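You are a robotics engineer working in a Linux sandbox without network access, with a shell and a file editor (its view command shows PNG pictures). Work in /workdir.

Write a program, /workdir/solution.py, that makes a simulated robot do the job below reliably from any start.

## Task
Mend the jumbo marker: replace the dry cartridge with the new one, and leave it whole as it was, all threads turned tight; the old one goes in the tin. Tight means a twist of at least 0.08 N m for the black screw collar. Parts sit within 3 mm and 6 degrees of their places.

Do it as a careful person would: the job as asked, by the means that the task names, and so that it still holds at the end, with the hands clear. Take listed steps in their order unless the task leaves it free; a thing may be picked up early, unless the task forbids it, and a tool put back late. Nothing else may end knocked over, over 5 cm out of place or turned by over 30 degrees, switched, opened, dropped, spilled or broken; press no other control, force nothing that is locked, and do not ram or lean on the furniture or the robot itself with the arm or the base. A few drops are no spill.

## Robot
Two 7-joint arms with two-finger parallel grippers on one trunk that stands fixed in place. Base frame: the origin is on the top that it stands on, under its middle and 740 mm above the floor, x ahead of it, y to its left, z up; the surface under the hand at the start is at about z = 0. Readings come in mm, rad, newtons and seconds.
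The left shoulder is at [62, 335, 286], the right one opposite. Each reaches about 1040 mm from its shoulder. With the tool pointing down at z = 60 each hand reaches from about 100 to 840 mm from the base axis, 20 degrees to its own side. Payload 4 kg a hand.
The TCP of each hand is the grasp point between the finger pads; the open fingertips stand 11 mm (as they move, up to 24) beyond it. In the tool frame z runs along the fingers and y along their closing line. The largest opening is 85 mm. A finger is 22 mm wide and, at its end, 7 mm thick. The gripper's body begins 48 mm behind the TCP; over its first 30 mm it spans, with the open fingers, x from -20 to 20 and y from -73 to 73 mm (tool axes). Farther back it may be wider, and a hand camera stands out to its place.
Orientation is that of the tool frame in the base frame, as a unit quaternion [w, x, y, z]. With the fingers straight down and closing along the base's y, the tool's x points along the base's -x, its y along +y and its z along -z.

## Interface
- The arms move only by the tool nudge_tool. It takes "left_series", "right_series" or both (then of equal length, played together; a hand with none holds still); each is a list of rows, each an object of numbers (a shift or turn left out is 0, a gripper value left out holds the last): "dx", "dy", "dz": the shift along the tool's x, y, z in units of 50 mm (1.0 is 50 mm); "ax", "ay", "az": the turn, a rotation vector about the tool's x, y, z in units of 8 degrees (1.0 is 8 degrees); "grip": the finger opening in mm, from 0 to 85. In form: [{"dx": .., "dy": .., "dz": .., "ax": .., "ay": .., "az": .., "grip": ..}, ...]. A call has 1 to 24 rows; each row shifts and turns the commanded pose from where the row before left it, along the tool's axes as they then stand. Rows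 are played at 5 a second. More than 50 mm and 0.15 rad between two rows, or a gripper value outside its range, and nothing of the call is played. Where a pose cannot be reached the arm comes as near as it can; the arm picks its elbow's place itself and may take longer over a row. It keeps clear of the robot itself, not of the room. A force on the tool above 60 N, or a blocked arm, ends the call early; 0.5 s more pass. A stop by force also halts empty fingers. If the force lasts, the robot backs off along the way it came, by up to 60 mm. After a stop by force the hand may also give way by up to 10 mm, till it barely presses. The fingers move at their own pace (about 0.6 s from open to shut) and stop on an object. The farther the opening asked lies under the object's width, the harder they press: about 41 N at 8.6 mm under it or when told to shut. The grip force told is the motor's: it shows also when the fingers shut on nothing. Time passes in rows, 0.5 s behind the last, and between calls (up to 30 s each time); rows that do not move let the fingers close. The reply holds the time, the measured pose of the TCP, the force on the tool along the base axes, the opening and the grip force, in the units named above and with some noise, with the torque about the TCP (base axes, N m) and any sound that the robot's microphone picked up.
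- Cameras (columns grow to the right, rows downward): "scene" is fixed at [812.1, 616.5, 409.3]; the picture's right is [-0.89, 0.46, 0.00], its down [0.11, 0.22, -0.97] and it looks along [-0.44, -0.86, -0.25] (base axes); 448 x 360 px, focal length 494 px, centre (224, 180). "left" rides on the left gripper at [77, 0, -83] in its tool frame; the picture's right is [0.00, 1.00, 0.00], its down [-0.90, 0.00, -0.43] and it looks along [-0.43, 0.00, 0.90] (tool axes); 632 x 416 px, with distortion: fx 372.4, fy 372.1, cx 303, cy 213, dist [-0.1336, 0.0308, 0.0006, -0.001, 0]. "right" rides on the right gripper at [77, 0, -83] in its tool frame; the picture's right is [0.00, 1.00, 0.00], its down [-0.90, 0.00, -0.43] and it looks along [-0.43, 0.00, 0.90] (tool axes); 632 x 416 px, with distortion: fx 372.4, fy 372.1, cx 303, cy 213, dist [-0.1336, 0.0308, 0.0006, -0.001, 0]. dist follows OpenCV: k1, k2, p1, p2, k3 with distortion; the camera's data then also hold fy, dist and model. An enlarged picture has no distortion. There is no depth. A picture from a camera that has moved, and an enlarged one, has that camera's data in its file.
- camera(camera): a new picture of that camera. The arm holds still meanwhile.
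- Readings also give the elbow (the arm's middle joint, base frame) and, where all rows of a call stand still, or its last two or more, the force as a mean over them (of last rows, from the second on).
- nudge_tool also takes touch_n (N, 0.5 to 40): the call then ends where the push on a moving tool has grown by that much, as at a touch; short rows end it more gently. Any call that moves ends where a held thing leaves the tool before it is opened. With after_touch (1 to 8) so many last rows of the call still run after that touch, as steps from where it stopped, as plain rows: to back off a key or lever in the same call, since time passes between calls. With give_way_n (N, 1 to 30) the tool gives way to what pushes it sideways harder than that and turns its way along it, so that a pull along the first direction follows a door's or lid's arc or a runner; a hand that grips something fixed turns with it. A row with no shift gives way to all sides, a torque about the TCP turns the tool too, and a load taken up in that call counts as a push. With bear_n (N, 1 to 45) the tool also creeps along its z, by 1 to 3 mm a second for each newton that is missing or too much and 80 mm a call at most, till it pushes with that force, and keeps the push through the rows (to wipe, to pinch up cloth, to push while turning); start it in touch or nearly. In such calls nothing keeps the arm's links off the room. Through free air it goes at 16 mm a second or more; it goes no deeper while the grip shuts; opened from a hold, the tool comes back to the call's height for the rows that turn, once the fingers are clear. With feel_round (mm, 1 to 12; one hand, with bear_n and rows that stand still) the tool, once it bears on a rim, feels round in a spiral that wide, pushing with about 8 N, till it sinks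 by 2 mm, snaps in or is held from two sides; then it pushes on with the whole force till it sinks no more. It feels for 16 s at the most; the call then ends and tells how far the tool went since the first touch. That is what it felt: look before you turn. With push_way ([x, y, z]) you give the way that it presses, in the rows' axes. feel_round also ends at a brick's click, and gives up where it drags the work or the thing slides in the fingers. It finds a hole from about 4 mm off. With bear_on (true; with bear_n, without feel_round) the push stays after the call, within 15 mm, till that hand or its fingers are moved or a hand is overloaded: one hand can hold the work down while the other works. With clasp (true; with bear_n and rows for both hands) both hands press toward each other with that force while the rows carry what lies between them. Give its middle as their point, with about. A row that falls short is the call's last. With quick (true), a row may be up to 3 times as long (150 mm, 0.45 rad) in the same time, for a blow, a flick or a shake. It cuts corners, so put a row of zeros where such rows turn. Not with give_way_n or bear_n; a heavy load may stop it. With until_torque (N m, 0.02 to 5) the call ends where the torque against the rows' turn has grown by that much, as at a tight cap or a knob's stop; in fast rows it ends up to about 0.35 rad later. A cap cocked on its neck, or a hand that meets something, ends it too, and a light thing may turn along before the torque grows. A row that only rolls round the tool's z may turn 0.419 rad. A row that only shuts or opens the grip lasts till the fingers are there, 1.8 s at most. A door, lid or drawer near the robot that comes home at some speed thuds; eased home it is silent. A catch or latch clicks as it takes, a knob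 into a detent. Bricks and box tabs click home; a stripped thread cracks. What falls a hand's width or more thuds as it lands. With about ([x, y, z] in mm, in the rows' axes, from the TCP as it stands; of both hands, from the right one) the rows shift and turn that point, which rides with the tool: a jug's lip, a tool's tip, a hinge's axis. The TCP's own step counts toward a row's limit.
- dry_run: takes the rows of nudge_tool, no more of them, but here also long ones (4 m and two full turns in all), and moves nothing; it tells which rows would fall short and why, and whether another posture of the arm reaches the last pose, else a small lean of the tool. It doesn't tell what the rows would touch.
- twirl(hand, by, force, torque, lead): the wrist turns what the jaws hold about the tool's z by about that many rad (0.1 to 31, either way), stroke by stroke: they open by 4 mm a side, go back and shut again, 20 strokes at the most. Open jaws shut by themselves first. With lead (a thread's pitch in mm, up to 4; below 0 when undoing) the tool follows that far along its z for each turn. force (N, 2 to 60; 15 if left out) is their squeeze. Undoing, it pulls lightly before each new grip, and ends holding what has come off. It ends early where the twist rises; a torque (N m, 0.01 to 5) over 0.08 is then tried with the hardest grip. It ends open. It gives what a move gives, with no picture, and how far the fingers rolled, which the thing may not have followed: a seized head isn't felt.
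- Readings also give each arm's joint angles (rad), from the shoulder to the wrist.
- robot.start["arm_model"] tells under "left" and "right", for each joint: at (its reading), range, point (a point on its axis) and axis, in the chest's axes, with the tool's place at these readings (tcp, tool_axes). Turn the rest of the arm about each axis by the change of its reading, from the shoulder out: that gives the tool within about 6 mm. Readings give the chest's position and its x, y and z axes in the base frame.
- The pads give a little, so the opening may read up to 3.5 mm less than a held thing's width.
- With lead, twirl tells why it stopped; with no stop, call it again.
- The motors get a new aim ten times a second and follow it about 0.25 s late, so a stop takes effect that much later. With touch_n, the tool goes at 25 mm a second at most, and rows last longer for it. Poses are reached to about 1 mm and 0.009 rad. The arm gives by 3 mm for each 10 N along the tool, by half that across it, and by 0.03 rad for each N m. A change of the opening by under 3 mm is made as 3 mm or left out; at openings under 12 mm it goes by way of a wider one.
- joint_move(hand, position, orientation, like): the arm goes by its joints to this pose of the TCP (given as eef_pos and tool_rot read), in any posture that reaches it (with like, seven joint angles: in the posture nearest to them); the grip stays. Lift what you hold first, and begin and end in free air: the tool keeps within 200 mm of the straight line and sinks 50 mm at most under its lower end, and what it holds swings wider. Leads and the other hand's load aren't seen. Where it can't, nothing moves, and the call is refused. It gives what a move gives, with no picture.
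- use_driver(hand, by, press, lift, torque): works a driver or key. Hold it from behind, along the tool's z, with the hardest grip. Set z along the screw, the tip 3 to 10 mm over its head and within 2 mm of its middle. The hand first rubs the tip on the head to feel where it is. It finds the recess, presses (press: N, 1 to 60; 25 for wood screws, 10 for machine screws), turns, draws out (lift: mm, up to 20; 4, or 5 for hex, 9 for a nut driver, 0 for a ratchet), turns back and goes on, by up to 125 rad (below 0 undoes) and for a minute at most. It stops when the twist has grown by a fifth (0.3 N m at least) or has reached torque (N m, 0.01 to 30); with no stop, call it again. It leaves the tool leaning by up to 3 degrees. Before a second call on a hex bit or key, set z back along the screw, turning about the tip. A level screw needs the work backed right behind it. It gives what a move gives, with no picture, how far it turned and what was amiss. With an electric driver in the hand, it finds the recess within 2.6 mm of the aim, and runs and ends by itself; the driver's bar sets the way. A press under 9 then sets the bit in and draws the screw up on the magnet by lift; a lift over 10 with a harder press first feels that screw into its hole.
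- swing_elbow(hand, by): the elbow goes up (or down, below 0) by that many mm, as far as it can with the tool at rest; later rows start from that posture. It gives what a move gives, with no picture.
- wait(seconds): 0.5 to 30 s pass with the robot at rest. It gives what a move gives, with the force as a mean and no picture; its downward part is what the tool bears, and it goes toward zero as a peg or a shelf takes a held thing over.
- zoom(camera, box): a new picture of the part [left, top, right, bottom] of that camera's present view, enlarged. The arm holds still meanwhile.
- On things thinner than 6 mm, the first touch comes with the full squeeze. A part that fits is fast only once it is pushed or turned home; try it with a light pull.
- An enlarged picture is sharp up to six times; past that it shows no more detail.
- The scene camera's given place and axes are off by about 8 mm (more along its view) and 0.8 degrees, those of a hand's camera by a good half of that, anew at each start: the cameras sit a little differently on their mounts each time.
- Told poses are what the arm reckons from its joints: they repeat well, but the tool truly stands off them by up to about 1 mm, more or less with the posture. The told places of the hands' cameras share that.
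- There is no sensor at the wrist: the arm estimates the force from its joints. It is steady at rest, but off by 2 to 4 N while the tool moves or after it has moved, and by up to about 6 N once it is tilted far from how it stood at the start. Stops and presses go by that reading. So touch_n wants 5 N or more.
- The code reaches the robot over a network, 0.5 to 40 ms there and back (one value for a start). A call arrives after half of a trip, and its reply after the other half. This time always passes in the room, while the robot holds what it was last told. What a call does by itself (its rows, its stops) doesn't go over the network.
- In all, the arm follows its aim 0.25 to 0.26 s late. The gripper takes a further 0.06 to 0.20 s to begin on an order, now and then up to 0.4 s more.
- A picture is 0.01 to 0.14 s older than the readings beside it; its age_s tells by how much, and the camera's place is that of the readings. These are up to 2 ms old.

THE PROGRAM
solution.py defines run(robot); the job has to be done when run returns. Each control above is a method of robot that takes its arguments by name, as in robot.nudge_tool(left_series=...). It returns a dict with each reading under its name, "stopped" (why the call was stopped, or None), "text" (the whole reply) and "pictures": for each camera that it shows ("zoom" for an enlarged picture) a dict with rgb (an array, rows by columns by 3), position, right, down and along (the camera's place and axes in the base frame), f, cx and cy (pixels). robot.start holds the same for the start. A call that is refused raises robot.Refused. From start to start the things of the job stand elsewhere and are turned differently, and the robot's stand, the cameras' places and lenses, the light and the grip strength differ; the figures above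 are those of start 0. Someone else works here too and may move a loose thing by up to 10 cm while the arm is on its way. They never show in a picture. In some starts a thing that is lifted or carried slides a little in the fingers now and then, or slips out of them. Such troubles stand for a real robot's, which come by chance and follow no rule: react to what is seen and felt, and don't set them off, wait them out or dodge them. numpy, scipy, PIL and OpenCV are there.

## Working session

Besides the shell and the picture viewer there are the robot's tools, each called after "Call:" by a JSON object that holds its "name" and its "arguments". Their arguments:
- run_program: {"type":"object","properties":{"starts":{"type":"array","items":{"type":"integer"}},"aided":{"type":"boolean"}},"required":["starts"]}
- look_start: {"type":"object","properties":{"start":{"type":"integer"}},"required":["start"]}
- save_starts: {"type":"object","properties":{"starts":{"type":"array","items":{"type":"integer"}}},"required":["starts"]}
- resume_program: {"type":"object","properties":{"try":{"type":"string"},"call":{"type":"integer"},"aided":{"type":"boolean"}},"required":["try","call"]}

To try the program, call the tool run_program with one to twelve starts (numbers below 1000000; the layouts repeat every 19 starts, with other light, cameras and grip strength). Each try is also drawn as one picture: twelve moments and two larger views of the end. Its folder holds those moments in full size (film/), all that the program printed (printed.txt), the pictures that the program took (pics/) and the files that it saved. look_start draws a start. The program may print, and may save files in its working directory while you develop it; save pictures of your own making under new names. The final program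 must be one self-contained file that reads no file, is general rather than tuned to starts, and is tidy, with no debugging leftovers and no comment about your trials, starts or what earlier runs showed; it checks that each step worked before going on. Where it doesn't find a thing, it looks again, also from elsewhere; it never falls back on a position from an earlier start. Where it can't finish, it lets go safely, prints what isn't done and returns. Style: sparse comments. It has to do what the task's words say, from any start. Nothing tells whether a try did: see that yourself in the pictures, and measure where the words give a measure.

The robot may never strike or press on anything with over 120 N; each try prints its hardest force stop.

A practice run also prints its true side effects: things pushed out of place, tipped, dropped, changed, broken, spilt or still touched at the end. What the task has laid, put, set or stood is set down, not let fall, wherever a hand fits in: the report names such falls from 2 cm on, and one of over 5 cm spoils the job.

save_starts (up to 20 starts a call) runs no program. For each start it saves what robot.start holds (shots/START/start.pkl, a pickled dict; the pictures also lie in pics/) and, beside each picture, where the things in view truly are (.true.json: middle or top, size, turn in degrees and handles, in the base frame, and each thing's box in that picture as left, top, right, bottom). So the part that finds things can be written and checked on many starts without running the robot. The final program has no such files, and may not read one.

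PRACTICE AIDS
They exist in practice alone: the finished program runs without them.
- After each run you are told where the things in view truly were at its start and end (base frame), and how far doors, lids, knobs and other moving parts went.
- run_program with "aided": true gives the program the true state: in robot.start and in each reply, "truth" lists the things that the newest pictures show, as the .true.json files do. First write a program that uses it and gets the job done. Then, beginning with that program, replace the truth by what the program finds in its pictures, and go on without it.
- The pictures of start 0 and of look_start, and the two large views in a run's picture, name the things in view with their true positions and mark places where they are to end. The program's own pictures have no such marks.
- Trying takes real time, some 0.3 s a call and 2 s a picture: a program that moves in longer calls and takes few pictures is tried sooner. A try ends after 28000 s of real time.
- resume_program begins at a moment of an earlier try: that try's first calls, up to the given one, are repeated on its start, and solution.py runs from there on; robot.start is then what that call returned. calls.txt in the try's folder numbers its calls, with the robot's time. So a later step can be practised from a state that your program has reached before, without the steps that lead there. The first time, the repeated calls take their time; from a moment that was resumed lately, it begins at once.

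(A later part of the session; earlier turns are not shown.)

View /workdir/runs/042_start306/film.png

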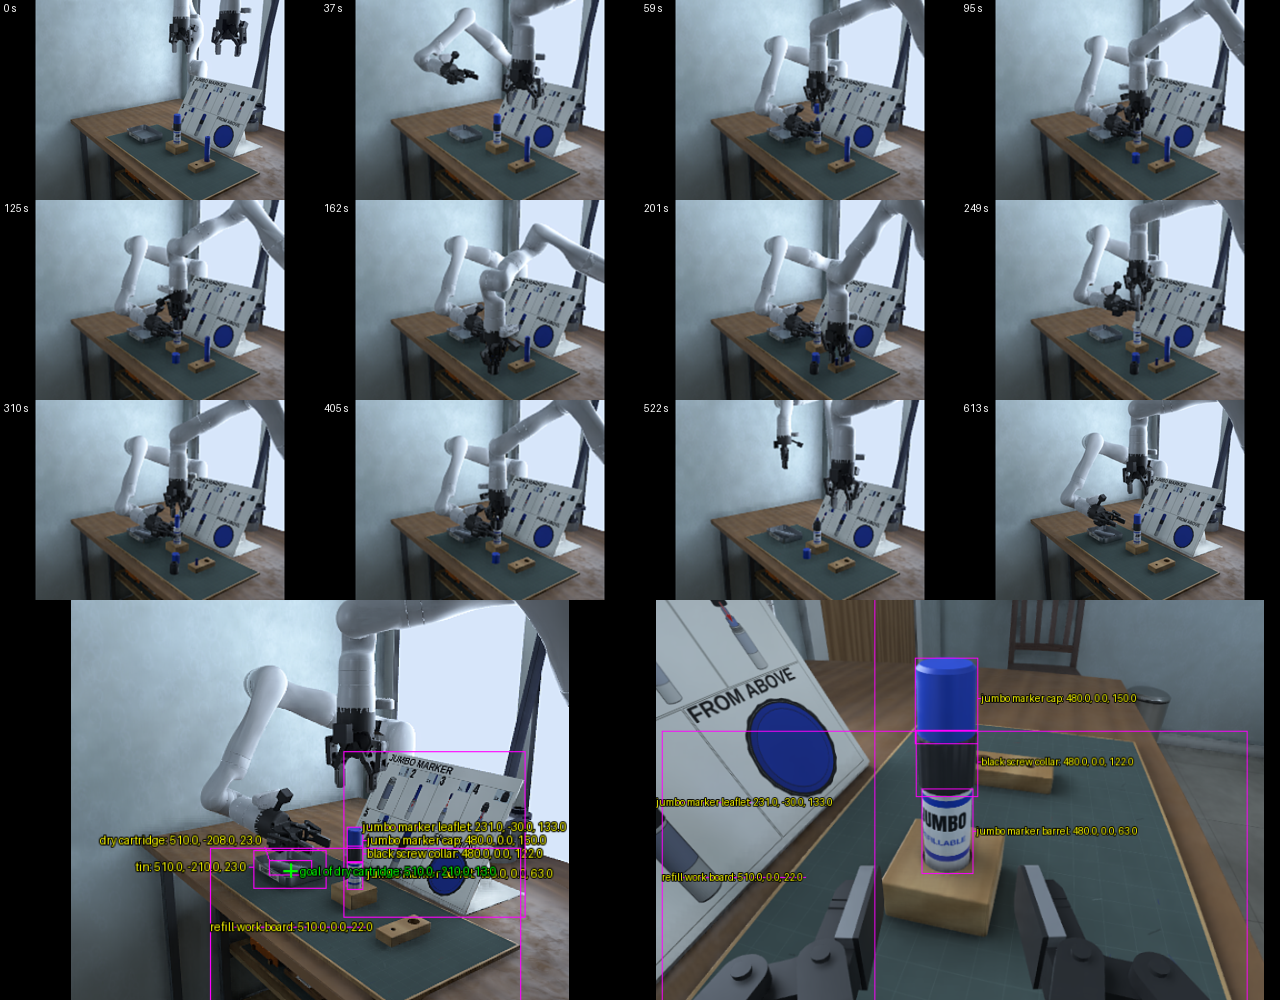

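View /workdir/runs/042_start310/film.png

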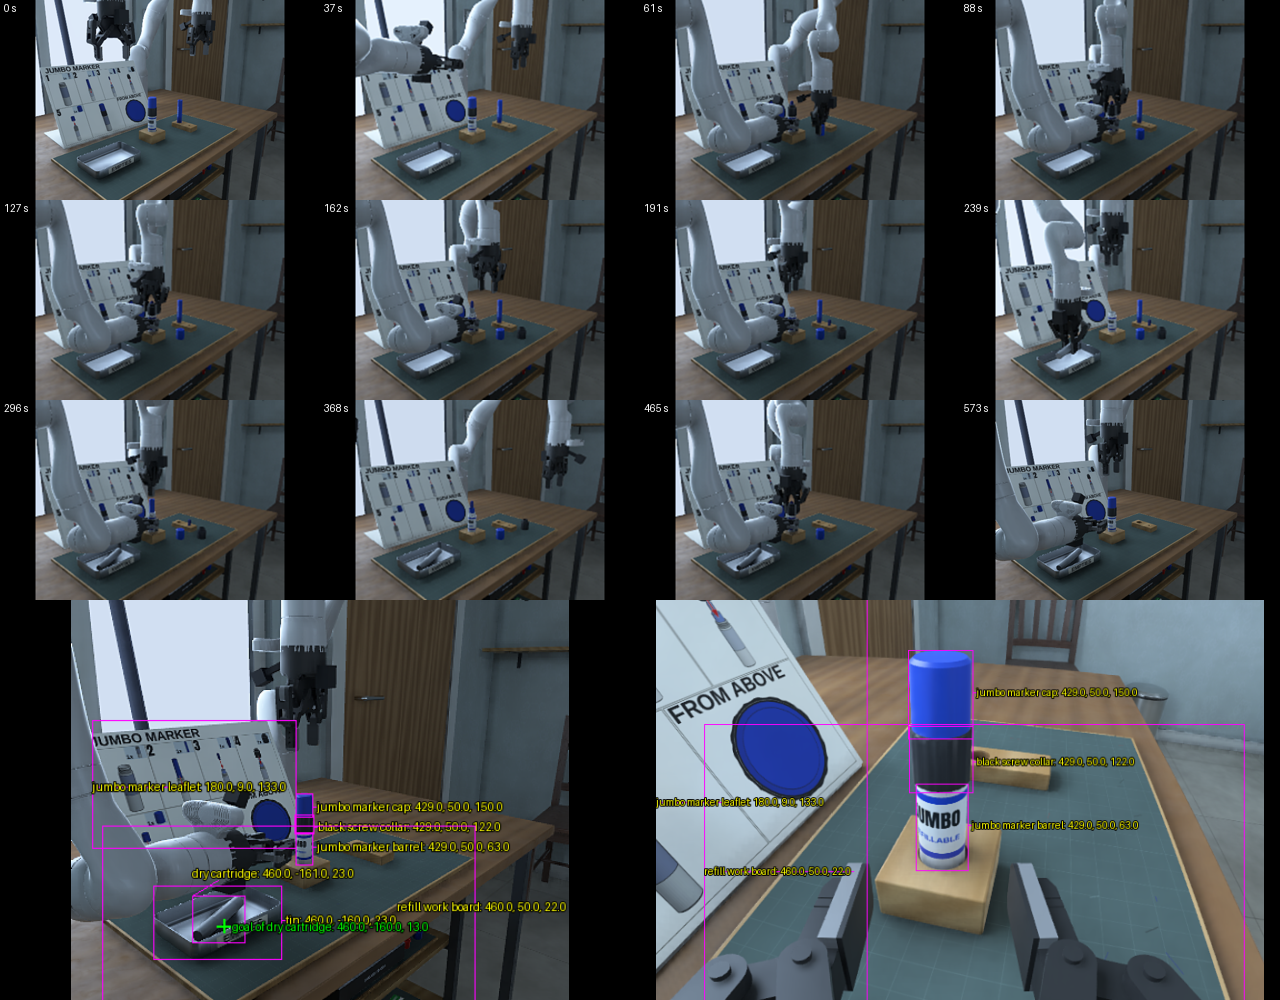

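```bash
cd /workdir; sed -n 420,860p solution.py
```

```text
        return abs(joints[0]) > 2 or abs(joints[4]) > 1.6 or joints[5] < 0 or self.unrolled < 0

    @property
    def grips(self):
        return self.width > 5 and self.read('grasp_force') > 6

    @property
    def load(self):
        """The pose of the held part."""
        return Pose(self.position + self.axes @ self.in_hand.middle, self.axes @ self.in_hand.axis)

    def hold(self, part, pose):
        self.part = part
        self.in_hand = Pose((pose.middle - self.position) @ self.axes, pose.axis @ self.axes)

    def sync(self, near=None):
        """Takes the measured pose as the commanded one; the last joint tells the whole turns of az."""
        self.goal, self.aim = self.position, self.axes
        near = self.unrolled - self.roll if near is None else near
        self.az = near + wrap(azimuth(self.aim[:, 1]) - 90 - near)
        self.lean = np.degrees(np.arctan2(self.aim[:, 2] @ heading(self.az), -self.aim[2, 2]))
        self.unrolled = self.az + self.roll

    def in_range(self, *headings):
        """The same headings within the wrist's range, those near its middle first."""
        middle = self.az + self.roll
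        return [middle + turn for turn in sorted(wrap(np.array(headings) - middle), key=abs)]

    def cover(self, view):
        """Hides this hand's fingers in a view."""
        for box in fingers(self.width):
            view.hide(self.position + lattice(*box) @ self.axes.T)
        return view

    def look(self):
        return View(self.link.call('camera', camera=self.hand)['pictures'][self.hand], self.mount)

    def close_up(self, point):
        whole = self.look()
        half = np.array(whole.open.shape[::-1]) // 5
        middle = np.clip(whole.project(point).astype(int), half, 4 * half)
        reply = self.link.call('zoom', camera=self.hand, box=np.r_[middle - half, middle + half].tolist())
        return self.cover(View(reply['pictures']['zoom'], self.mount))

    def play(self, rows, **options):
        """Plays rows, and tells whether a stop ended them."""
        return bool(self.link.call('nudge_tool', **{f'{self.hand}_series': rows}, **options)['stopped'])

    def grip(self, opening):
        self.part = None
        self.play([{'grip': float(opening)}])

    def rows(self, by, az, lean, count):
        """Rows for a straight move."""
        start, change = np.array([self.az, self.lean]), np.array([az - self.az, lean - self.lean])
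        shares = np.linspace(0, 1, count + 1)
        aims = [self.aim] + [frame(*start + share * change) for share in shares[1:]]
        steps = np.diff(np.round(np.outer(shares, by), 1), axis=0)
        twists = [np.degrees(Rotation.from_matrix(a.T @ b).as_rotvec()) for a, b in zip(aims, aims[1:])]
        return [dict(zip(('dx', 'dy', 'dz', 'ax', 'ay', 'az'), np.r_[step @ aim / 50, twist / 8].tolist()))
                for step, aim, twist in zip(steps, aims, twists)]

    def reaches(self, place, az, lean, outward=0.2):
        """Whether the pose is in reach; fingers that lean far must point outward, or the elbow would come down."""
        if abs(lean) > 25 and np.sign(lean) * heading(az) @ unit(at(place - self.shoulder, 0)) < outward:
            return False
        rows = self.rows(place - self.goal, az, lean, 16)
        return 'short' not in self.link.robot.dry_run(**{f'{self.hand}_series': rows})['text']

    def shift(self, by, az=None, lean=None, step=40.0, grip=None, **options):
        """Moves the commanded pose in a straight line. Tells whether a stop ended the move."""
        az, lean = self.az if az is None else az, self.lean if lean is None else lean
        turn = np.hypot(az - self.az, lean - self.lean)
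        rows = self.rows(by, az, lean, int(np.ceil(max(1, np.linalg.norm(by) / step, turn / 8))))
        if grip is not None:
            rows[0]['grip'] = float(grip)
        if not any(self.play(rows[first:first + 24], **options) for first in range(0, len(rows), 24)):
            self.goal, self.aim, self.az, self.lean = self.goal + np.round(by, 1), frame(az, lean), az, lean
            return False
        if 'touch_n' in options and not turn:
            self.goal = self.goal + by * ((self.position - self.goal) @ by) / (by @ by)
        else:
            self.sync()
        return True

    def go(self, place, az=None, lean=None, within=2.0, short=3.0, **options):
        """Goes through free air to a pose, and trims what error is left; it may end short by so much."""
        az, lean = self.az if az is None else az, self.lean if lean is None else lean
        stopped = self.shift(place - self.goal, az, lean, **options)
        for _ in range(0 if stopped else 3):
            error = place - self.position
            if np.abs(error).max() > 3 or np.degrees(Rotation.from_matrix(self.aim.T @ self.axes).magnitude()) > 1.5:
                self.sync()
                self.shift(error, az, lean, step=15)
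            elif np.abs(error * [1, 1, 0.5]).max() > within:
                self.shift(error / 2)
        missed = np.linalg.norm(place - self.position)
        if missed > 3:
            self.sync()
        if missed > short:
            raise Trouble(f'the {self.hand} hand did not get to {np.round(place).tolist()}')

    def rise(self, height, **options):
        if self.position[2] < height - 2:
            self.shift(UP * (height - self.goal[2]), **options)

    def lower(self, height, force=6.0, step=3.0):
        """Feels its way straight down. Tells whether it touched something."""
        way = height - self.goal[2]
        return self.shift(UP * way, step=max(step, abs(way) / 23.9), touch_n=force)

    def swing(self, place, az, lean, like):
        """Goes to a pose by the joints, in the posture nearest to like; where no way is found, as it can."""
        turn = np.roll(Rotation.from_matrix(frame(az, lean)).as_quat(), 1)
        for attempt in range(8):
            with suppress(self.link.robot.Refused):
                self.link.call('joint_move', hand=self.hand, position=place.tolist(), orientation=turn.tolist(), like=like)
                return self.sync(az)
            if attempt == 3:
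                self.go(place, az, lean)


# ---------------------------------------------------------------- the work place

Box = namedtuple('Box', 'place yaw half top')

FRONT, TOWARD = 15.0, heading(105)
HOLD_AZ, HOLD_LEAN, HOLD_HEIGHT = -75.0, -80.0, 80.0
HOLD_POSTURE = [-0.2, 0.7, 0.0, 1.8, 1.6, -1.0, 0.0]
WORK_POSTURE = [0.0, 0.3, 0.0, 1.5, 0.0, 1.4, 0.0]
REST_POSTURE = [-0.2, 0.2, -0.7, 1.4, 0.1, 1.6, 2.4]
LEFT_REST, RIGHT_REST = np.array([380.0, 400.0, 330.0]), np.array([400.0, -370.0, 330.0])
TRAVEL, OUTLOOK, OVERVIEW = 210.0, 270.0, 330.0
PARKING = (70, 80, 0), (125, 140, 0), (40, 245, 0), (120, 230, 0)
TURNING = (-60, 90, 0), (115, 60, 0), (135, 220, 0), (-50, 240, 0)
WAITING = 60, 200, 0
OUTLOOKS = (30, 0, 0), (30, 200, 0), (30, -200, 0), (170, 100, 0), (170, -100, 0), (-80, 100, 0), (-80, -100, 0)
TRIES = 12


def beside(box, points):
    """How far the points lie outside the box, seen from above."""
    out = np.abs(placed(points - at(box.place, 0), 0, 0, -box.yaw)[..., :2]) - box.half
    return np.linalg.norm(np.maximum(out, 0), axis=-1) + np.minimum(out.max(-1), 0)


def proven(hits, shown):
    return (hits / np.maximum(shown, 20)).min() > 0.4


class Bench:
    """Where things are, and how the hands get about among them."""

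    def __init__(self, robot):
        self.link = Link(robot)
        self.left, self.right = self.link.arms
        self.origin = self.yaw = self.post = self.axis = self.nib_hole = self.tin = None
        self.loose, self.vacated = {}, np.zeros(3)
        self.steady = False

    def on_board(self, spot):
        return placed(spot, *self.origin[:2], self.yaw)

    def surfaces(self):
        fixed = ((30, 0, 0), (155, 320), MAT), (STAND_SPOT, (50, 22), STAND_TOP), ((0, 0, 0), (35, 35), BLOCK_TOP)
        return [Box(self.on_board(spot), self.yaw, half, top) for spot, half, top in fixed] + [self.tin]

    def level(self, place):
        return max([box.top for box in self.surfaces() if beside(box, place) < 0], default=0.0)

    def before_leaflet(self, place):
        return (place - self.origin) @ heading(self.yaw) > -135

    def right_hand(self):
        """The room that the right hand takes up while it holds the barrel."""
        return [Box(self.post - 25 * TOWARD, FRONT, (52, 45), 105), Box(self.post - 220 * TOWARD, FRONT, (48, 160), 215)]

    def obstacles(self, but):
        place, yaw, *_ = self.tin
        leaflet = [Box(self.on_board((x, 0, 0)), self.yaw, (half, 330), top)
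                   for x, half, top in ((-175, 30, 80), (-280, 75, 270))]
        walls = [Box(placed(side * way * (*TIN_HALF, 0), *place[:2], yaw), yaw, (1 - way[:2]) * TIN_HALF + 3, TIN_RIM)
                 for side in (-1, 1) for way in np.eye(3)[:2]]
        parts = [Box(pose.middle, azimuth(pose.axis), (max(part.radius, np.hypot(*pose.axis[:2]) * part.length / 2), part.radius),
                     part.points(pose)[:, 2].max()) for part, pose in self.loose.items() if part is not but]
        marker = Box(self.post, 0, (15, 15), 170)
        return self.surfaces() + leaflet + walls + parts + [marker] + (self.right_hand() if self.steady else [])

    def room(self, grasp, part, pose=None, held=None):
        """How far the hand stays from other things when it takes a part in this pose, or sets down the one held."""
        points = np.vstack([hand_points(grasp.opening)] + ([part.points(held)] if held else []))
        points = grasp.place + points @ frame(grasp.az, grasp.lean).T
        support = self.level(pose.middle if pose else points[points[:, 2].argmin()])
        return min([8] + [np.maximum(beside(box, points), points[:, 2] - box.top).min()
                          for box in self.obstacles(part) if box.top > support + 3])

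    def plan(self, arm, part, grasps):
        """The first grasp in reach with room to spare, or else the roomiest; None if none will do."""
        rooms = np.array([self.room(grasp, part, self.loose.get(part), arm.part and arm.in_hand) for grasp in grasps])
        return next((grasps[k] for k in np.argsort(-rooms, kind='stable') if rooms[k] > 1 and arm.reaches(*grasps[k][:3])), None)

    def travel(self, arm, place, az=None, lean=None, height=TRAVEL, **options):
        """Goes to above a place, high enough for a held part to pass over everything."""
        height = max(height, 245) if arm.part in (DRY, NEW) else height
        az, lean = arm.az if az is None else az, arm.lean if lean is None else lean
        arm.rise(height)
        if arm is self.left and (arm.twisted or not arm.reaches(at(place, height), az, lean, outward=-1)):
            arm.rise(420)
            arm.swing(arm.goal, 150, 0, WORK_POSTURE)
            az, = arm.in_range(az)
        arm.go(at(place, height), az, lean, short=80, **options)

    # ------------------------------------------------------------ finding things

    def find_board(self):
        views = [View(picture) for picture in self.link.state['pictures'].values()]
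        for place in (450, 100), (350, 250), (550, 0), None:
            score, self.origin, self.yaw = max(map(spot_board, views), key=lambda guess: guess[0])
            if score > 0.25:
                return
            if place is None:
                raise Trouble('the marker is not to be seen')
            self.travel(self.left, place, 0, 0, 400)
            views = [self.left.look()]

    def survey(self):
        """Measures the board, what stands on it, and the errors of both hand cameras."""
        left, right = self.left, self.right
        self.find_board()
        self.travel(right, self.on_board(TIN_SPOT), 0, 0, OVERVIEW)
        self.find_tin(self.on_board(TIN_SPOT))
        solids = [Solid(CAP.solids[0].points + UP * CAP.seat, 'blue', 134), Solid(NEW.solids[0].points + SPARE_SPOT, 'blue', 45),
                  BLOCK, STAND, NIB_HOLE]
        spread = np.r_[8, 8, 8, 1, 1, 1, 60, 60, 20, [0.6] * 6]

        def arrange(v):
            cap, spare, stand = (at(v[k:], 0) for k in (9, 11, 13))
            return [placed(solid.points + play, *v[6:9]) for solid, play in zip(solids, (cap, spare, 0, stand, stand))]

        for attempt in range(3):
            self.travel(left, self.on_board((30 * attempt, 70, 0)), 30 * attempt, 0, OVERVIEW)
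            views = [left.look()]
            score, origin, yaw = spot_board(views[0])
            if score < 0.2:
                continue
            values, *_ = fit(views, solids, arrange, np.r_[np.zeros(6), origin[:2], yaw, np.zeros(6)], spread / 2, 20, mount=True)
            for aside, height, turn in (60, 250, 60), (110, 230, 120), (130, 215, 180), (20, 215, 180), (0, 215, 0):
                self.origin, self.yaw = at(values[6:], 0), values[8]
                self.travel(left, self.on_board((0, aside, 0)), FRONT + turn, height=height)
                views.append(left.look())
                values, hits, shown = fit(views, solids, arrange, values, spread, 14, mount=True)
            if not proven(hits[:3], shown[:3]):
                continue
            left.mount[:], self.origin, self.yaw = values[:6], at(values[6:], 0), values[8]
            self.post = self.axis = self.on_board(at(values[9:], 0))
            self.loose[NEW] = Pose(self.on_board(at(values[11:], 0) + SPARE_SPOT), UP)
            self.nib_hole = self.on_board(at(values[13:], 0) + NIB_SPOT)
            views, scene, right.mount[:] = [], arrange(values)[:4], 0
            for _ in self.approach():
                views.append(right.look())
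                right.mount[:], hits, shown = fit(views, solids[:4], lambda v: scene, right.mount, spread[:6],
                                                  20 if len(views) == 1 else 9, mount=True)
            if proven(hits[:3], shown[:3]):
                return self.clasp()
            self.withdraw_right()
        raise Trouble('the marker could not be measured')

    def follow_board(self):
        """Takes account of how far the board has slid, with all that is on it."""
        left, solids = self.left, [BLOCK, STAND]
        self.travel(left, self.on_board((30, 120, 0)), FRONT, 0, OUTLOOK)
        view = left.cover(left.look())
        values, *found = fit([view], solids, lambda v: [placed(solid.points, *v) for solid in solids],
                             (*self.origin[:2], self.yaw), (10, 10, 3), 14)

        def moved(point):
            return placed(point - self.origin, *values[:2], values[2] - self.yaw)

        if proven(*found) and max(np.linalg.norm(moved(point) - point) for point in (self.post, self.nib_hole)) > 2:
            self.post, self.axis, self.nib_hole = map(moved, (self.post, self.axis, self.nib_hole))
            self.tin = self.tin._replace(place=moved(self.tin.place))
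            self.loose = {part: pose._replace(middle=moved(pose.middle)) for part, pose in self.loose.items()}
            self.origin, self.yaw = at(values, 0), values[2]

    def screened(self, arm, but=None):
        """A new view in which the fingers, the marker and the other parts are hidden."""
        view = arm.cover(arm.look())
        view.hide(self.origin + lathe((18, BLOCK_TOP), (18, 170)))
        for part, pose in {**self.loose, **({arm.part: arm.load} if arm.part else {})}.items():
            if part is not but:
                view.hide(part.points(pose))
        view.learn_mat(self.on_board(lattice(range(-110, 171, 10), range(-300, 301, 10), MAT)))
        return view

    def find_tin(self, near):
        for spot in None, (0, 0, 0), (80, 0, 0), (0, -80, 0), (-80, 60, 0):
            if spot:
                self.travel(self.right, self.on_board(np.add(TIN_SPOT, spot)), height=OVERVIEW)
            score, place, yaw = spot_oblong(self.screened(self.right), 'grey', TIN_HALF, TIN_RIM - 1, near, 160)
            if score > 0.38:
                self.tin = Box(place, yaw, TIN_HALF, TIN_FLOOR)
                return
        raise Trouble('the tin is not to be seen')

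    def look_in_tin(self):
        """The pose of the dry cartridge, if it lies in the tin."""
        right, (place, yaw, *_) = self.right, self.tin
        self.travel(right, place, *right.in_range(yaw + 180), 0, grip=85)
        guesses = [Pose(placed((along, across, TIN_FLOOR + DRY.radius), *place[:2], yaw), heading(yaw + turn))
                   for along, across, turn in lattice((-12, 12), range(-36, 37, 12), range(-40, 41, 20))]
        pose, match = locate([right.cover(right.look())], DRY, guesses, (8, 8, 0.5, 1, 1, 12), 9)
        return pose if match > 0.62 else None

    def search(self, arm, part, near):
        """The pose of a part that got away; the other hand keeps out of the way."""
        self.withdraw_right()
        if arm is self.right:
            self.travel(self.left, LEFT_REST, lean=0, height=LEFT_REST[2])
            pose = self.look_in_tin()
            if pose:
                return pose
        headings = arm.in_range(0) + arm.in_range(180)
        for spot, az in [(near, az) for az in headings] + [(self.on_board(spot), az) for az in headings for spot in OUTLOOKS]:
            arm.rise(TRAVEL)
            if not arm.reaches(at(spot, OUTLOOK), az, 0):
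                continue
            self.travel(arm, spot, az, 0, OUTLOOK, grip=85)
            view = self.screened(arm, part)
            for _ in range(4):
                score, place, yaw = spot_oblong(view, part.kind, (part.length / 2, part.radius), MAT + part.radius, spot, 220)
                if score < 0.4:
                    break
                pose = self.before_leaflet(place) and self.examine(arm, part, view.place, place, yaw)
                if pose:
                    return pose
                view.hide(place + lathe((part.length / 2 + 8, 0)))
        raise Trouble(f'the {part.name} is lost')

    def examine(self, arm, part, eye, place, yaw):
        """The pose of what was spotted from eye, if it is the part."""
        def on_ray(height):
            for level in BLOCK_TOP, STAND_TOP, TIN_FLOOR, MAT, 0:
                middle = eye + (place - eye) * (eye[2] - level - height) / (eye[2] - place[2])
                if self.level(middle) >= level:
                    return middle

        def close_ups(point, *headings):
            for az in arm.in_range(*headings):
                stands = [at(point, TRAVEL) - back * heading(az) for back in (110, 60, 0)]
                stand = self.plan(arm, None, [Grasp(stand, az, 0, 85) for stand in filter(self.before_leaflet, stands)])
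                if stand:
                    self.travel(arm, *stand[:3])
                    yield arm.close_up(point)

        lying, standing = on_ray(part.radius), on_ray(part.length / 2)
        views = list(islice(close_ups(lying, 0, 90, 180, 270), 2))
        if not views:
            return None
        ways = [heading(yaw + turn) for turn in range(0, 360, 45)]
        level = [Pose(lying, way) for way in ways] + [Pose(standing, UP), Pose(standing, -UP)]
        pose, match = locate(views, part, level, (10, 10, 4, 4, 4, 20), 14)
        if match < 0.6:
            leaning = [Pose(on_ray(part.radius + 12), unit(way + slope * UP)) for way in ways for slope in (-0.5, 0, 0.5)]
            other = locate(views, part, leaning, (10, 10, 10, 10, 10, 20), 14)
            if other[1] > max(match + 0.1, 0.55):
                pose, match = other
        if match < 0.45 or np.hypot(*(pose.middle - self.post)[:2]) < 15:
            return None
        if part.points(pose)[:, 2].min() < min(self.level(pose.middle), MAT) - 5:
            return None
        views += close_ups(pose.middle, azimuth(pose.axis), azimuth(pose.axis) + 180)
        senses = [Pose(pose.middle, side * pose.axis) for side in (1, -1)]
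        votes = np.mean([[likeness(view, part, sense) for view in views] for sense in senses], axis=1)
        best = votes.sum(1).argmax()
        pose, match = locate(views, part, [senses[best]], (3, 3, 3, 3, 3, 5))
        return pose if votes[best, 0] > 0.52 else None

    def sight(self, part):
        """The pose of a part on the marker."""
        left, right = self.left, self.right
        self.hold_barrel()
        guesses = [Pose(at(self.axis, height), UP) for height in np.arange(part.seat, part.rim + part.length / 2 + 1, 5)]
        floor = 0 if part in (CAP, COLLAR) else part.rim + 1
        for az in FRONT, FRONT + 60:
            self.travel(left, self.axis, az, 0, grip=50)
            views = [left.cover(left.look()), left.cover(right.cover(right.look()))]
            pose, match = locate(views, part, guesses, (1, 1, 3, 0.3, 0.3, 0.3), floor=floor)
            if match > 0.36:
                if pose.middle[2] < part.seat + 3:
                    self.axis = at(pose.middle, 0)
                return pose
        raise Lost(part, self.axis)

    def inspect(self, from_side=False):
        """Measures how the part sits in the left hand; the right camera sees it only just above the marker."""
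        left, right = self.left, self.right
        views = [left.look()] + ([left.cover(right.cover(right.look()))] if from_side else [])
        middle, axis = left.load
        guesses = [Pose(middle - slide * axis, axis) for slide in (0, 5, -5, 10, 15)]
        play = 1.5 if from_side else 0.3
        pose, match = locate(views, left.part, guesses, (play, play, 4, 1.5, 1.5, 1.5))
        if match > 0.42:
            left.hold(left.part, pose)

    # ------------------------------------------------------------ the right hand on the barrel

    def raise_right(self):
        """Brings the right hand, held level, to high up beside the barrel."""
        self.travel(self.left, self.on_board(WAITING), lean=0, height=OUTLOOK)
        self.release_barrel()
        self.right.rise(300)
        self.right.swing(at(self.post, 300) - 150 * TOWARD, HOLD_AZ, HOLD_LEAN, HOLD_POSTURE)

    def approach(self):
        """Brings the right hand up to the barrel, pausing at each stage."""
        self.raise_right()
        yield
        for back, height in (130, 130), (60, 92):
            self.right.go(at(self.post, height) - back * TOWARD, HOLD_AZ, HOLD_LEAN, grip=50)
            yield

    def clasp(self):
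        right = self.right
        right.go(at(self.post, HOLD_HEIGHT) - 8 * frame(HOLD_AZ, HOLD_LEAN)[:, 2], step=15, within=0.4)
        right.grip(0)
        self.steady = True
        if abs(right.width - 29) > 4:
            raise Trouble('the barrel is not between the right fingers')

    def hold_barrel(self):
        if not self.steady:
            self.follow_board()
            list(self.approach())
            self.clasp()

    def reseat_barrel(self):
        """Sets the barrel back in its block, should a pull have brought it up. Tells whether it was free of the left hand."""
        left, right = self.left, self.right
        pulled, held = left.position[2], right.goal[2]
        right.lower(held - 20, 8)
        free, sunk = left.position[2] > pulled - 1.8, held - right.position[2]
```

```bash
cd /workdir; sed -n 860,1290p solution.py
```

```text
        free, sunk = left.position[2] > pulled - 1.8, held - right.position[2]
        if free and sunk < 3:
            right.shift(UP * (held - right.goal[2]))
            return True
        right.grip(50)
        if not free:
            left.lower(left.goal[2] - 70, 8)
            left.grip(50)
        self.clasp()
        return free

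    def release_barrel(self):
        if self.steady:
            self.steady = False
            self.right.grip(50)
            self.right.shift(12 * UP - 70 * TOWARD, step=25)

    def withdraw_right(self):
        if np.linalg.norm(self.right.position - RIGHT_REST) > 10:
            self.raise_right()
            self.right.swing(RIGHT_REST, -25, 0, REST_POSTURE)


# ---------------------------------------------------------------- the job

def opening_for(part):
    return 2 * part.radius + 16


def breadth(part, pose, way):
    return np.ptp(part.points(pose) @ way)


def upright_lean(arm):
    """The lean at which the held part stands upright."""
    lean = np.degrees(np.arctan2(-arm.in_hand.axis[0], -arm.in_hand.axis[2]))
    return next((near for near in (0, arm.lean) if abs(lean - near) < 2), lean)


def around(arm):
    """Headings all round, the nearest first."""
    return sorted(arm.in_range(*range(15, 375, 30))[:-1], key=lambda az: abs(az - arm.az))


class Job(Bench):
    """Its steps tell whether they are done, and can be taken up again from wherever they ended."""

    def persist(self, step, part):
        for _ in range(TRIES):
            try:
                if step(part):
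                    return
            except Lost as lost:
                self.recover(*lost.args)
        raise Trouble(f'the {part.name} would not go where it should')

    def recover(self, part, near):
        self.left.grip(np.clip(self.left.width, opening_for(part), 85))
        if not self.loose.pop(part, None) and self.over_marker(near):
            with suppress(Lost):
                self.sight(part)
                return
        self.loose[part] = self.search(self.right if part is DRY else self.left, part, near)

    def over_marker(self, place):
        return np.hypot(*(place - self.post)[:2]) < 30

    def in_the_way(self, part):
        """Whether a loose part takes room that the right hand needs."""
        return min(beside(box, part.points(self.loose[part])).min() for box in self.right_hand()) < 15

    # ------------------------------------------------------------ picking up

    def take(self, arm, part, pose, grasp):
        self.travel(arm, *grasp[:3], grip=grasp.opening)
        arm.go(at(grasp.place, min(part.points(pose)[:, 2].max() + 32, TRAVEL)), within=1)
        if arm.lower(grasp.place[2], 8, step=5) and arm.position[2] > grasp.place[2] + 3:
            raise Lost(part, pose.middle)
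        arm.go(grasp.place, within=0.8)
        arm.grip(part.shut)
        closing = arm.axes[:, 1]
        if not arm.grips or not 2 * part.radius - 4 < arm.width < breadth(part, pose, closing) + 4:
            arm.grip(grasp.opening)
            raise Lost(part, pose.middle)
        across = pose.axis @ closing
        axis = unit(pose.axis - across * closing) if arm.width < 2 * part.radius + 3 else np.sign(across) * closing
        arm.hold(part, Pose(pose.middle - (pose.middle - arm.position) @ closing * closing, axis))
        self.loose.pop(part, None)
        self.vacated = pose.middle

    def grasps(self, arm, part, pose, slanted=False):
        """Ways to take a loose part; slanted, such that a lying one can be stood up by a quarter turn of the wrist."""
        openings = opening_for(part), 2 * part.radius + 7
        if abs(pose.axis[2]) > 0.7:
            return [Grasp(pose.middle + UP * part.grasp, az, lean, opening)
                    for lean in (0, -20, -35) for opening in openings for az in around(arm)]
        az, end, leans = azimuth(pose.axis), part.length / 2 - 3.5, (0, -18, 18, -35, 35)
        if slanted:
            ways = [(min(part.grasp, end), *arm.in_range(az), -45, opening) for opening in openings]
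        else:
            ways = [(share * end, way, lean, opening) for lean in leans for share in (0, 0.3, -0.3, 0.6, -0.6, 0.9, -0.9)
                    for opening in openings for way in arm.in_range(az, az + 180)]
            # Next to the block or the stand, the jaws may have to close along its side.
            headings = arm.in_range(az + 90, az - 90) + arm.in_range(*self.yaw + np.arange(0, 360, 90))
            ways += [(along, way, lean, breadth(part, pose, heading(way + 90)) + 10)
                     for along in (0, 4, -4, 8, -8) for lean in leans for way in headings]
        grasps = []
        for along, az, lean, opening in ways:
            shift = along * heading(az)
            underside = pose.middle[2] + shift @ pose.axis * pose.axis[2] - part.radius
            height = max(self.level(pose.middle), underside - 2) + 1.5 + finger_depth(2 * part.radius, lean)
            grasps.append(Grasp(at(pose.middle + shift, height), az, lean, opening))
        return [grasp for grasp in grasps if grasp.opening < 85]

    def refind(self, arm, part):
        """Checks that a loose part is still where it was."""
        last = self.loose[part]
        az = arm.az if abs(last.axis[2]) > 0.7 else arm.in_range(azimuth(last.axis), azimuth(-last.axis))[0]
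        self.travel(arm, last.middle, az, 0, grip=85)
        floor = self.level(last.middle) + 1 if last.axis[2] > 0.7 else -np.inf
        pose, match = locate([arm.cover(arm.look())], part, [last], (6, 6, 0.3, 0.5, 0.5, 10), 9, floor)
        if match < 0.4:
            raise Lost(part, last.middle)
        self.loose[part] = pose
        return pose

    def pick(self, arm, part, upright=False):
        """Picks up a loose part, if need be so that it can be held upright. Tells whether there was room for that."""
        pose = self.refind(arm, part)
        if upright and pose.axis[2] < 0.7 and abs(pose.axis[2]) > 0.25:
            return False
        grasp = self.plan(arm, part, self.grasps(arm, part, pose, upright))
        if not grasp and self.steady:
            self.withdraw_right()
            return self.pick(arm, part, upright)
        if not grasp:
            return False
        self.take(arm, part, pose, grasp)
        arm.shift(UP * 25, step=6)
        return True

    def move_aside(self, part):
        """Lays a loose part on a free spot, or else the neighbour that hems it in; then it has to be found anew."""
        left, points = self.left, part.points(self.loose[part])
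        gaps = {other: np.hypot(*(points - pose.middle).T[:2]).min() for other, pose in self.loose.items() if other is not DRY}
        for other in sorted(gaps, key=lambda other: other is not part and gaps[other]):
            if gaps[other] < 60 and self.pick(left, other) and self.lay_aside(left):
                raise Lost(other, self.loose[other].middle)
        raise Trouble(f'the {part.name} lies where it cannot be taken')

    def draw(self, part):
        """Takes a part off the marker with the left hand. Tells whether it came."""
        left = self.left
        for _ in range(4):
            pose = self.sight(part)
            if part is COLLAR:
                return self.unscrew(pose) and self.reseat_barrel()
            shortfall = max(0, DRY.rim + 25 - pose.middle[2] - part.grasp)
            self.take(left, part, pose, Grasp(pose.middle + UP * (part.grasp + shortfall), FRONT, 0, opening_for(part)))
            # A cartridge that sits low is first pulled up by its end, and then taken afresh.
            way = 35 if shortfall > 5 else part.rim + 30 + part.length / 2 - pose.middle[2]
            if left.shift(UP * way, step=4) or shortfall > 5:
                left.grip(opening_for(part))
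            if self.reseat_barrel() and left.part:
                return True
        return False

    def unscrew(self, pose):
        left = self.left
        place = pose.middle + UP * COLLAR.grasp
        self.travel(left, place, -15)
        for stroke in range(8):
            left.go(place, -15, step=20, within=0.5 if stroke == 0 else 2)
            left.grip(0)
            if not left.grips:
                break
            left.shift(UP * 1.7, 285)
            place = at(place, min(place[2] + 1.7, COLLAR.seat + COLLAR.grasp + 7))
            if stroke >= 3:
                left.hold(COLLAR, Pose(left.position - UP * COLLAR.grasp, UP))
                if not left.shift(UP * 20, step=3, touch_n=8):
                    left.shift(UP * 35, step=10)
                    return True
            left.grip(45)
        left.grip(50)
        return False

    # ------------------------------------------------------------ putting down

    def resting(self, arm, spot, az, lean):
        """The grasp in which the held part, or else the fingers, rest on the spot."""
        axes = frame(az, lean)
        depth = max(-(arm.part.points(arm.in_hand) @ axes[2]).min(), finger_depth(arm.width, lean))
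        return Grasp(at(spot - axes @ arm.in_hand.middle, self.level(spot) + depth), az, lean, arm.width + 14)

    def lay(self, arm, grasp):
        """Lets go of the held part once it rests as planned. Tells whether it did."""
        part = arm.part
        self.travel(arm, *grasp[:3])
        arm.go(grasp.place + UP * 32)
        if not arm.lower(grasp.place[2] - 12) or arm.position[2] > grasp.place[2] + 11:
            arm.rise(TRAVEL)
            return False
        self.loose[part] = arm.load
        arm.grip(grasp.opening)
        arm.shift(UP * 25, step=8)
        return True

    def lay_aside(self, arm):
        """Puts the held part on a free spot: standing if it is upright in the hand, else lying such that it can be stood up."""
        part, held, standing = arm.part, arm.in_hand, upright_lean(arm)
        if abs(held.axis[1]) > 0.7:
            lean = 0
        elif abs(standing) < 40:
            lean = standing
        else:
            lean = -60 if abs(standing) > 140 else np.clip(wrap(2 * standing - 180) / 2, -45, 45)

        def handy(spot, grasp):
            axis = frame(grasp.az, lean) @ held.axis
            pose = Pose(at(spot, MAT + part.radius), heading(azimuth(axis)))
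            again = self.grasps(arm, part, pose, slanted=True)[0]
            return (self.room(grasp, part, held=held) > 5 and (axis[2] > 0.7 or self.room(again, part, pose) > 5
                    and arm.reaches(*again[:3], outward=0.45)) and arm.reaches(*grasp[:3]))

        shunned = np.array([self.vacated] + [pose.middle for pose in self.loose.values()])
        spots = sorted(map(self.on_board, TURNING), key=lambda spot: -np.linalg.norm(shunned - spot, axis=1).min())
        ways = [(spot, self.resting(arm, spot, az, lean)) for spot in spots for az in around(arm)]
        grasp = next((grasp for spot, grasp in ways if handy(spot, grasp)), None)
        grasp = grasp or self.plan(arm, part, [grasp for _, grasp in ways])
        return bool(grasp) and self.lay(arm, grasp)

    def insert(self, goal, rim, az):
        """Lowers the held part upright past rim, and lets go when its middle is at goal. Tells whether it got there."""
        left, part = self.left, self.left.part

        def aim(height, offset):
            lean, foot = upright_lean(left), left.in_hand.middle - left.in_hand.axis * part.length / 2
            return at(goal + offset, height) - frame(az, lean) @ foot, az, lean

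        self.travel(left, *aim(0, 0))
        az = left.az
        self.inspect()
        for offset in [0] + [heading(way) for way in (0, 180, 90, 270)]:
            place, _, lean = aim(rim + 5, offset)
            left.go(at(place, np.clip(left.goal[2], place[2], place[2] + 12)), az, lean, within=1)
            if left.lower(place[2], step=4) and left.position[2] > place[2] + 2:
                left.shift(UP * 5)
                self.inspect()
                continue
            if self.over_marker(goal) or part is NIB:
                self.inspect(from_side=self.over_marker(goal))
                left.go(*aim(rim + 5, offset), within=0.4)
            left.lower(aim(goal[2] - part.length / 2 - 8, offset)[0][2], part.push, step=2)
            if left.load.middle[2] > goal[2] + 3.5:
                self.inspect()
            if left.load.middle[2] < goal[2] + part.slack:
                left.grip(opening_for(part))
                left.shift(UP * 25, step=8)
                return True
            left.shift(UP * max(2, place[2] + 5 - left.goal[2]), step=5)
        return False

    def park(self, part):
        """Stands the held part on the mat, or the nib in its hole."""
        left = self.left
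        spots = [self.nib_hole] if part is NIB else [self.on_board(spot) for spot in PARKING]
        for spot in spots:
            grasp = self.plan(left, part, [self.resting(left, spot, az, upright_lean(left)) for az in around(left)])
            level = self.level(spot)
            goal = at(spot, level + part.length / 2 - (10 if part is NIB else 0))
            if grasp and self.insert(goal, level, grasp.az):
                self.loose[part] = Pose(goal, UP)
                return True
        return self.lay_aside(left)

    # ------------------------------------------------------------ seating

    def press(self, part):
        """Presses a part home with the shut fingertips. Tells whether it is home."""
        left = self.left
        home = part.seat + part.length / 2 + fingertip(0)
        for force in (8, 12) if part is NIB else (30, 40, 40):
            pose = self.sight(part)
            lift = pose.middle[2] - part.seat
            if lift < 1.5 and (part is not CAP or 'snap' in self.link.heard):
                return True
            left.rise(home + lift + 8)
            left.grip(0)
            left.go(at(pose.middle, home + lift + 8), within=0.8)
            left.lower(home - 28, force, step=1.5)
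            left.shift(UP * 15, step=5)
        return self.sight(part).middle[2] < part.seat + 1.5

    def screw(self):
        """Turns the collar down and tight. Tells whether it is."""
        left = self.left
        pose = self.sight(COLLAR)
        strokes = int(np.clip((pose.middle[2] - COLLAR.seat - 0.8) / 1.6, 0, 3))
        self.travel(left, pose.middle, 285)
        left.go(pose.middle + UP * COLLAR.grasp, step=20, within=0.5)
        for stroke in range(strokes):
            left.shift(UP * 0, 285)
            left.grip(0)
            stopped = left.shift(-UP * (2.4 if stroke == 0 else 1.6), -5, until_torque=0.5)
            left.grip(45)
            if stopped:
                break
        left.shift(UP * 0, 200)
        tight = False
        for _ in range(6):
            reply = self.link.call('twirl', hand='left', by=8.0, force=15, torque=0.2, lead=2)
            left.sync()
            tight = reply['fingers rolled'] < 0.2 and 'torque asked' in reply['text']
            if tight:
                break
        left.grip(50)
        return self.sight(COLLAR).middle[2] < COLLAR.seat + 1.2 and tight

    # ------------------------------------------------------------ the steps

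    def remove(self, part):
        if part not in self.loose:
            return bool(self.left.part or self.draw(part)) and self.park(part)
        if part is not NIB and self.in_the_way(part):
            self.move_aside(part)
        return True

    def hand_over(self):
        left, right = self.left, self.right
        self.travel(left, self.axis, FRONT)
        self.inspect()
        self.release_barrel()
        place = at(left.load.middle, left.position[2] - DRY.grasp)
        right.go(place - 70 * TOWARD, lean=-90)
        self.inspect()
        right.go(place - 6 * TOWARD, step=15, within=1)
        right.grip(0)
        if not right.grips:
            raise Trouble('the right hand missed the dry cartridge')
        pose = left.load
        left.grip(45)
        right.hold(DRY, pose)
        left.shift(UP * 60)

    def discard(self, part):
        right = self.right
        if part in self.loose:
            if not self.pick(right, part):
                if beside(self.tin, part.points(self.loose[part])).max() < 2:
                    return True
                raise Trouble(f'the {part.name} lies where it cannot be taken')
        elif not right.part:
            if not self.draw(part):
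                return False
            self.hand_over()
        right.rise(TRAVEL)
        right.go(at(self.tin.place, 220), lean=0)
        for _ in range(3):
            before = self.tin.place
            self.find_tin(before)
            shift = np.linalg.norm(self.tin.place - before)
            if right.position[2] < 135 and shift < 10:
                break
            right.go(at(self.tin.place, 130 if shift < 40 else right.goal[2]))
        lean = np.clip(wrap(2 * upright_lean(right) - 180) / 2, -45, 45)
        ways = right.in_range(*(self.tin.yaw + turn + askew for turn in (0, 180) for askew in (0, -20, 20)))
        ways.sort(key=lambda az: abs(az - right.az))
        grasp = self.plan(right, part, [self.resting(right, self.tin.place, az, lean) for az in ways])
        if not grasp or not self.lay(right, grasp):
            return False
        right.rise(TRAVEL, grip=85)
        self.find_tin(self.tin.place)
        pose = self.loose[part] = self.look_in_tin() or self.loose[part]
        if beside(self.tin, part.points(pose)).max() > 2:
            raise Lost(part, pose.middle)
        return True

    def install(self, part):
        left = self.left
        if part in self.loose:
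            if self.loose[part].axis[2] > 0.7 and not self.in_the_way(part):
                self.hold_barrel()
            if not self.pick(left, part, upright=True):
                self.move_aside(part)
        self.hold_barrel()
        self.link.heard = ''
        goal = at(self.axis, part.seat + part.rest)
        if left.part and not self.insert(goal, part.rim, FRONT + 180 * (upright_lean(left) < -10)):
            if self.lay_aside(left):
                raise Lost(part, self.loose[part].middle)
            return False
        if self.screw() if part is COLLAR else self.press(part):
            return True
        self.draw(part)
        return False

    def let_go(self):
        """Sets down what is held and takes both hands away."""
        for arm in self.link.arms:
            with suppress(Trouble, Lost, self.link.robot.Refused):
                if arm.part and not self.lay_aside(arm):
                    for _ in range(4):
                        if arm.lower(arm.goal[2] - 70):
                            break
            if arm is self.left or not self.steady:
                arm.grip(min(85, arm.width + 16))
                arm.rise(OUTLOOK)
        if self.steady:
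            self.release_barrel()
            self.right.shift(20 * UP - 30 * TOWARD)


def run(robot):
    job = Job(robot)
    steps = [(f'take off the {part.name}', job.remove, part) for part in (CAP, COLLAR, NIB)]
    steps += [('lay the dry cartridge in the tin', job.discard, DRY)]
    steps += [(f'fit the {part.name}', job.install, part) for part in (NEW, NIB, COLLAR, CAP)]
    try:
        job.survey()
        while steps:
            job.persist(*steps[0][1:])
            steps.pop(0)
    except (Trouble, robot.Refused) as trouble:
        print(f'Stopped: {trouble}. Not done: {", ".join(step[0] for step in steps)}.')
    finally:
        job.let_go()
```

```bash
cd /workdir; for s in 301 306 310; do d=runs/042_start$s; echo "== $s"; n=$(grep -n zoom $d/calls.txt | head -1 | cut -d: -f1); sed -n "$((n-42)),$((n+2))p" $d/calls.txt | awk '{printf "%s:%s:%s  ", $1,$2,$4}'; echo; ls $d/pics | grep png | tr '\n' ' ' | cut -c1-1500; echo; done
```

```text
== 301
266:327.9:camera  267:328.0:camera  268:328.8:nudge_tool  269:329.5:nudge_tool  270:330.3:nudge_tool  271:331.0:nudge_tool  272:333.7:nudge_tool  273:334.6:nudge_tool  274:335.9:nudge_tool  275:336.7:nudge_tool  276:336.7:dry_run  277:337.7:nudge_tool  278:337.7:camera  279:337.8:camera  280:337.9:dry_run  281:339.4:nudge_tool  282:339.5:camera  283:340.2:dry_run  284:340.3:dry_run  285:341.4:nudge_tool  286:342.8:nudge_tool  287:345.3:nudge_tool  288:346.0:nudge_tool  289:347.4:nudge_tool  290:348.7:nudge_tool  291:349.4:nudge_tool  292:351.9:nudge_tool  293:352.0:dry_run  294:353.1:nudge_tool  295:354.3:nudge_tool  296:355.4:nudge_tool  297:357.2:nudge_tool  298:358.3:joint_move  299:370.6:joint_move  300:370.6:dry_run  301:370.6:dry_run  302:371.9:nudge_tool  303:372.0:camera  304:372.2:dry_run  305:372.2:dry_run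  306:378.1:nudge_tool  307:378.2:camera  308:378.2:zoom  309:378.3:dry_run  310:378.4:dry_run  
000_left.png 000_right.png 000_scene.png 002_right.png 005_left.png 009_left.png 012_left.png 015_left.png 019_left.png 023_left.png 029_right.png 031_right.png 033_right.png 040_left.png 041_right.png 057_left.png 069_left.png 070_right.png 113_left.png 125_left.png 126_right.png 141_left.png 144_left.png 156_left.png 157_right.png 175_left.png 176_right.png 195_left.png 199_left.png 207_right.png 209_right.png 218_right.png 221_right.png 225_left.png 239_left.png 252_left.png 256_left.png 257_right.png 269_left.png 270_right.png 279_left.png 280_right.png 284_left.png 296_left.png 299_left.png 300_right.png 312_left.png 313_right.png 316_left.png 339_left.png 343_left.png 344_zoom.png 348_left.png 349_zoom.png 353_left.png 354_zoom.png 358_left.png 359_zoom.png 365_left.png 379_left.png 394_left.png 398_left.png 399_right.png 409_left.png 410_right.png 446_left.png 447_right.png 450_left.png 463_left.png 466_left.png 467_right.png 475_left.png 476_right.png 484_left.png 485_right.png 

== 306
350:444.0:nudge_tool  351:447.1:nudge_tool  352:448.1:nudge_tool  353:453.4:nudge_tool  354:454.3:nudge_tool  355:472.5:twirl  356:484.2:twirl  357:485.4:nudge_tool  358:487.3:nudge_tool  359:487.3:dry_run  360:488.6:nudge_tool  361:488.6:camera  362:488.7:camera  363:489.0:dry_run  364:490.2:nudge_tool  365:490.2:camera  366:490.9:dry_run  367:490.9:dry_run  368:492.1:nudge_tool  369:493.4:nudge_tool  370:494.2:nudge_tool  371:496.5:nudge_tool  372:497.2:nudge_tool  373:498.4:nudge_tool  374:499.5:nudge_tool  375:500.2:nudge_tool  376:501.9:nudge_tool  377:502.0:dry_run  378:503.8:nudge_tool  379:505.0:nudge_tool  380:506.1:nudge_tool  381:508.0:nudge_tool  382:509.0:joint_move  383:522.1:joint_move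  384:522.2:dry_run  385:522.2:dry_run  386:524.1:nudge_tool  387:524.1:camera  388:524.3:dry_run  389:524.3:dry_run  390:530.2:nudge_tool  391:530.2:camera  392:530.3:zoom  393:530.4:dry_run  394:530.4:dry_run  
000_left.png 000_right.png 000_scene.png 002_right.png 005_left.png 009_left.png 012_left.png 015_left.png 019_left.png 023_left.png 029_right.png 031_right.png 033_right.png 043_left.png 044_right.png 060_left.png 073_left.png 074_right.png 119_left.png 132_left.png 133_right.png 154_left.png 159_left.png 171_left.png 172_right.png 190_left.png 191_right.png 211_left.png 215_left.png 224_right.png 226_right.png 236_right.png 238_right.png 242_left.png 257_left.png 270_left.png 273_left.png 274_right.png 285_left.png 286_right.png 296_left.png 297_right.png 301_left.png 314_left.png 317_left.png 318_right.png 330_left.png 331_right.png 334_left.png 349_left.png 354_left.png 355_right.png 365_left.png 366_right.png 402_left.png 403_right.png 406_left.png 429_left.png 433_left.png 434_zoom.png 438_left.png 439_zoom.png 443_left.png 444_zoom.png 448_left.png 449_zoom.png 452_left.png 465_left.png 480_left.png 483_left.png 484_right.png 492_left.png 493_right.png 501_left.png 502_right.png 

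== 310
262:318.3:camera  263:319.1:nudge_tool  264:320.4:nudge_tool  265:320.4:camera  266:320.5:camera  267:321.3:nudge_tool  268:323.9:nudge_tool  269:324.9:nudge_tool  270:326.2:nudge_tool  271:326.9:nudge_tool  272:326.9:dry_run  273:327.9:nudge_tool  274:327.9:camera  275:327.9:camera  276:328.0:dry_run  277:330.3:nudge_tool  278:330.3:camera  279:331.0:dry_run  280:331.1:dry_run  281:333.0:nudge_tool  282:334.4:nudge_tool  283:336.9:nudge_tool  284:337.6:nudge_tool  285:338.9:nudge_tool  286:340.3:nudge_tool  287:341.0:nudge_tool  288:342.7:nudge_tool  289:342.7:dry_run  290:343.9:nudge_tool  291:345.0:nudge_tool  292:346.9:nudge_tool  293:349.4:nudge_tool  294:350.5:joint_move  295:361.5:joint_move  296:361.5:dry_run  297:361.5:dry_run  298:362.6:nudge_tool  299:362.6:camera  300:362.8:dry_run  301:362.8:dry_run  302:368.0:nudge_tool  303:368.0:camera  304:368.0:zoom  305:368.1:dry_run  306:368.1:dry_run  
000_left.png 000_right.png 000_scene.png 003_right.png 007_left.png 011_left.png 014_left.png 017_left.png 021_left.png 025_left.png 031_right.png 033_right.png 035_right.png 042_left.png 043_right.png 059_left.png 070_left.png 071_right.png 113_left.png 125_left.png 126_right.png 141_left.png 146_left.png 158_left.png 159_right.png 172_left.png 173_right.png 176_left.png 177_right.png 192_left.png 196_left.png 205_right.png 207_right.png 217_right.png 219_right.png 223_left.png 239_left.png 251_left.png 256_left.png 257_right.png 266_left.png 267_right.png 277_left.png 278_right.png 281_left.png 294_left.png 297_left.png 298_right.png 306_left.png 307_right.png 311_left.png 333_left.png 338_left.png 339_zoom.png 343_left.png 344_zoom.png 348_left.png 349_zoom.png 353_left.png 354_zoom.png 358_left.png 370_left.png 383_left.png 387_left.png 388_right.png 399_left.png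 400_right.png 435_left.png 436_right.png 439_left.png 452_left.png 455_left.png 456_right.png 464_left.png 465_right.png 473_left.png 474_right.png 
```

```bash
cd /workdir; python3 - <<'E'
from PIL import Image, ImageDraw
rows={301:['284_left','300_right','313_right','316_left'],306:['355_right','366_right','403_right','406_left'],310:['281_left','298_right','307_right','311_left']}
W,H=474,312
im=Image.new('RGB',(W*4,H*3))
for r,(s,ns) in enumerate(rows.items()):
    for c,n in enumerate(ns):
        p=Image.open(f'runs/042_start{s}/pics/{n}.png').convert('RGB').resize((W,H))
        ImageDraw.Draw(p).text((4,4),f'{s} {n}',fill=(255,255,0))
        im.paste(p,(c*W,r*H))
im.save('check_moved.png')
E
ls runs/042_start301/film
```

```text
00_0s.png
01_33s.png
02_58s.png
03_88s.png
04_118s.png
05_153s.png
06_203s.png
07_253s.png
08_314s.png
09_391s.png
10_486s.png
11_595s.png
```

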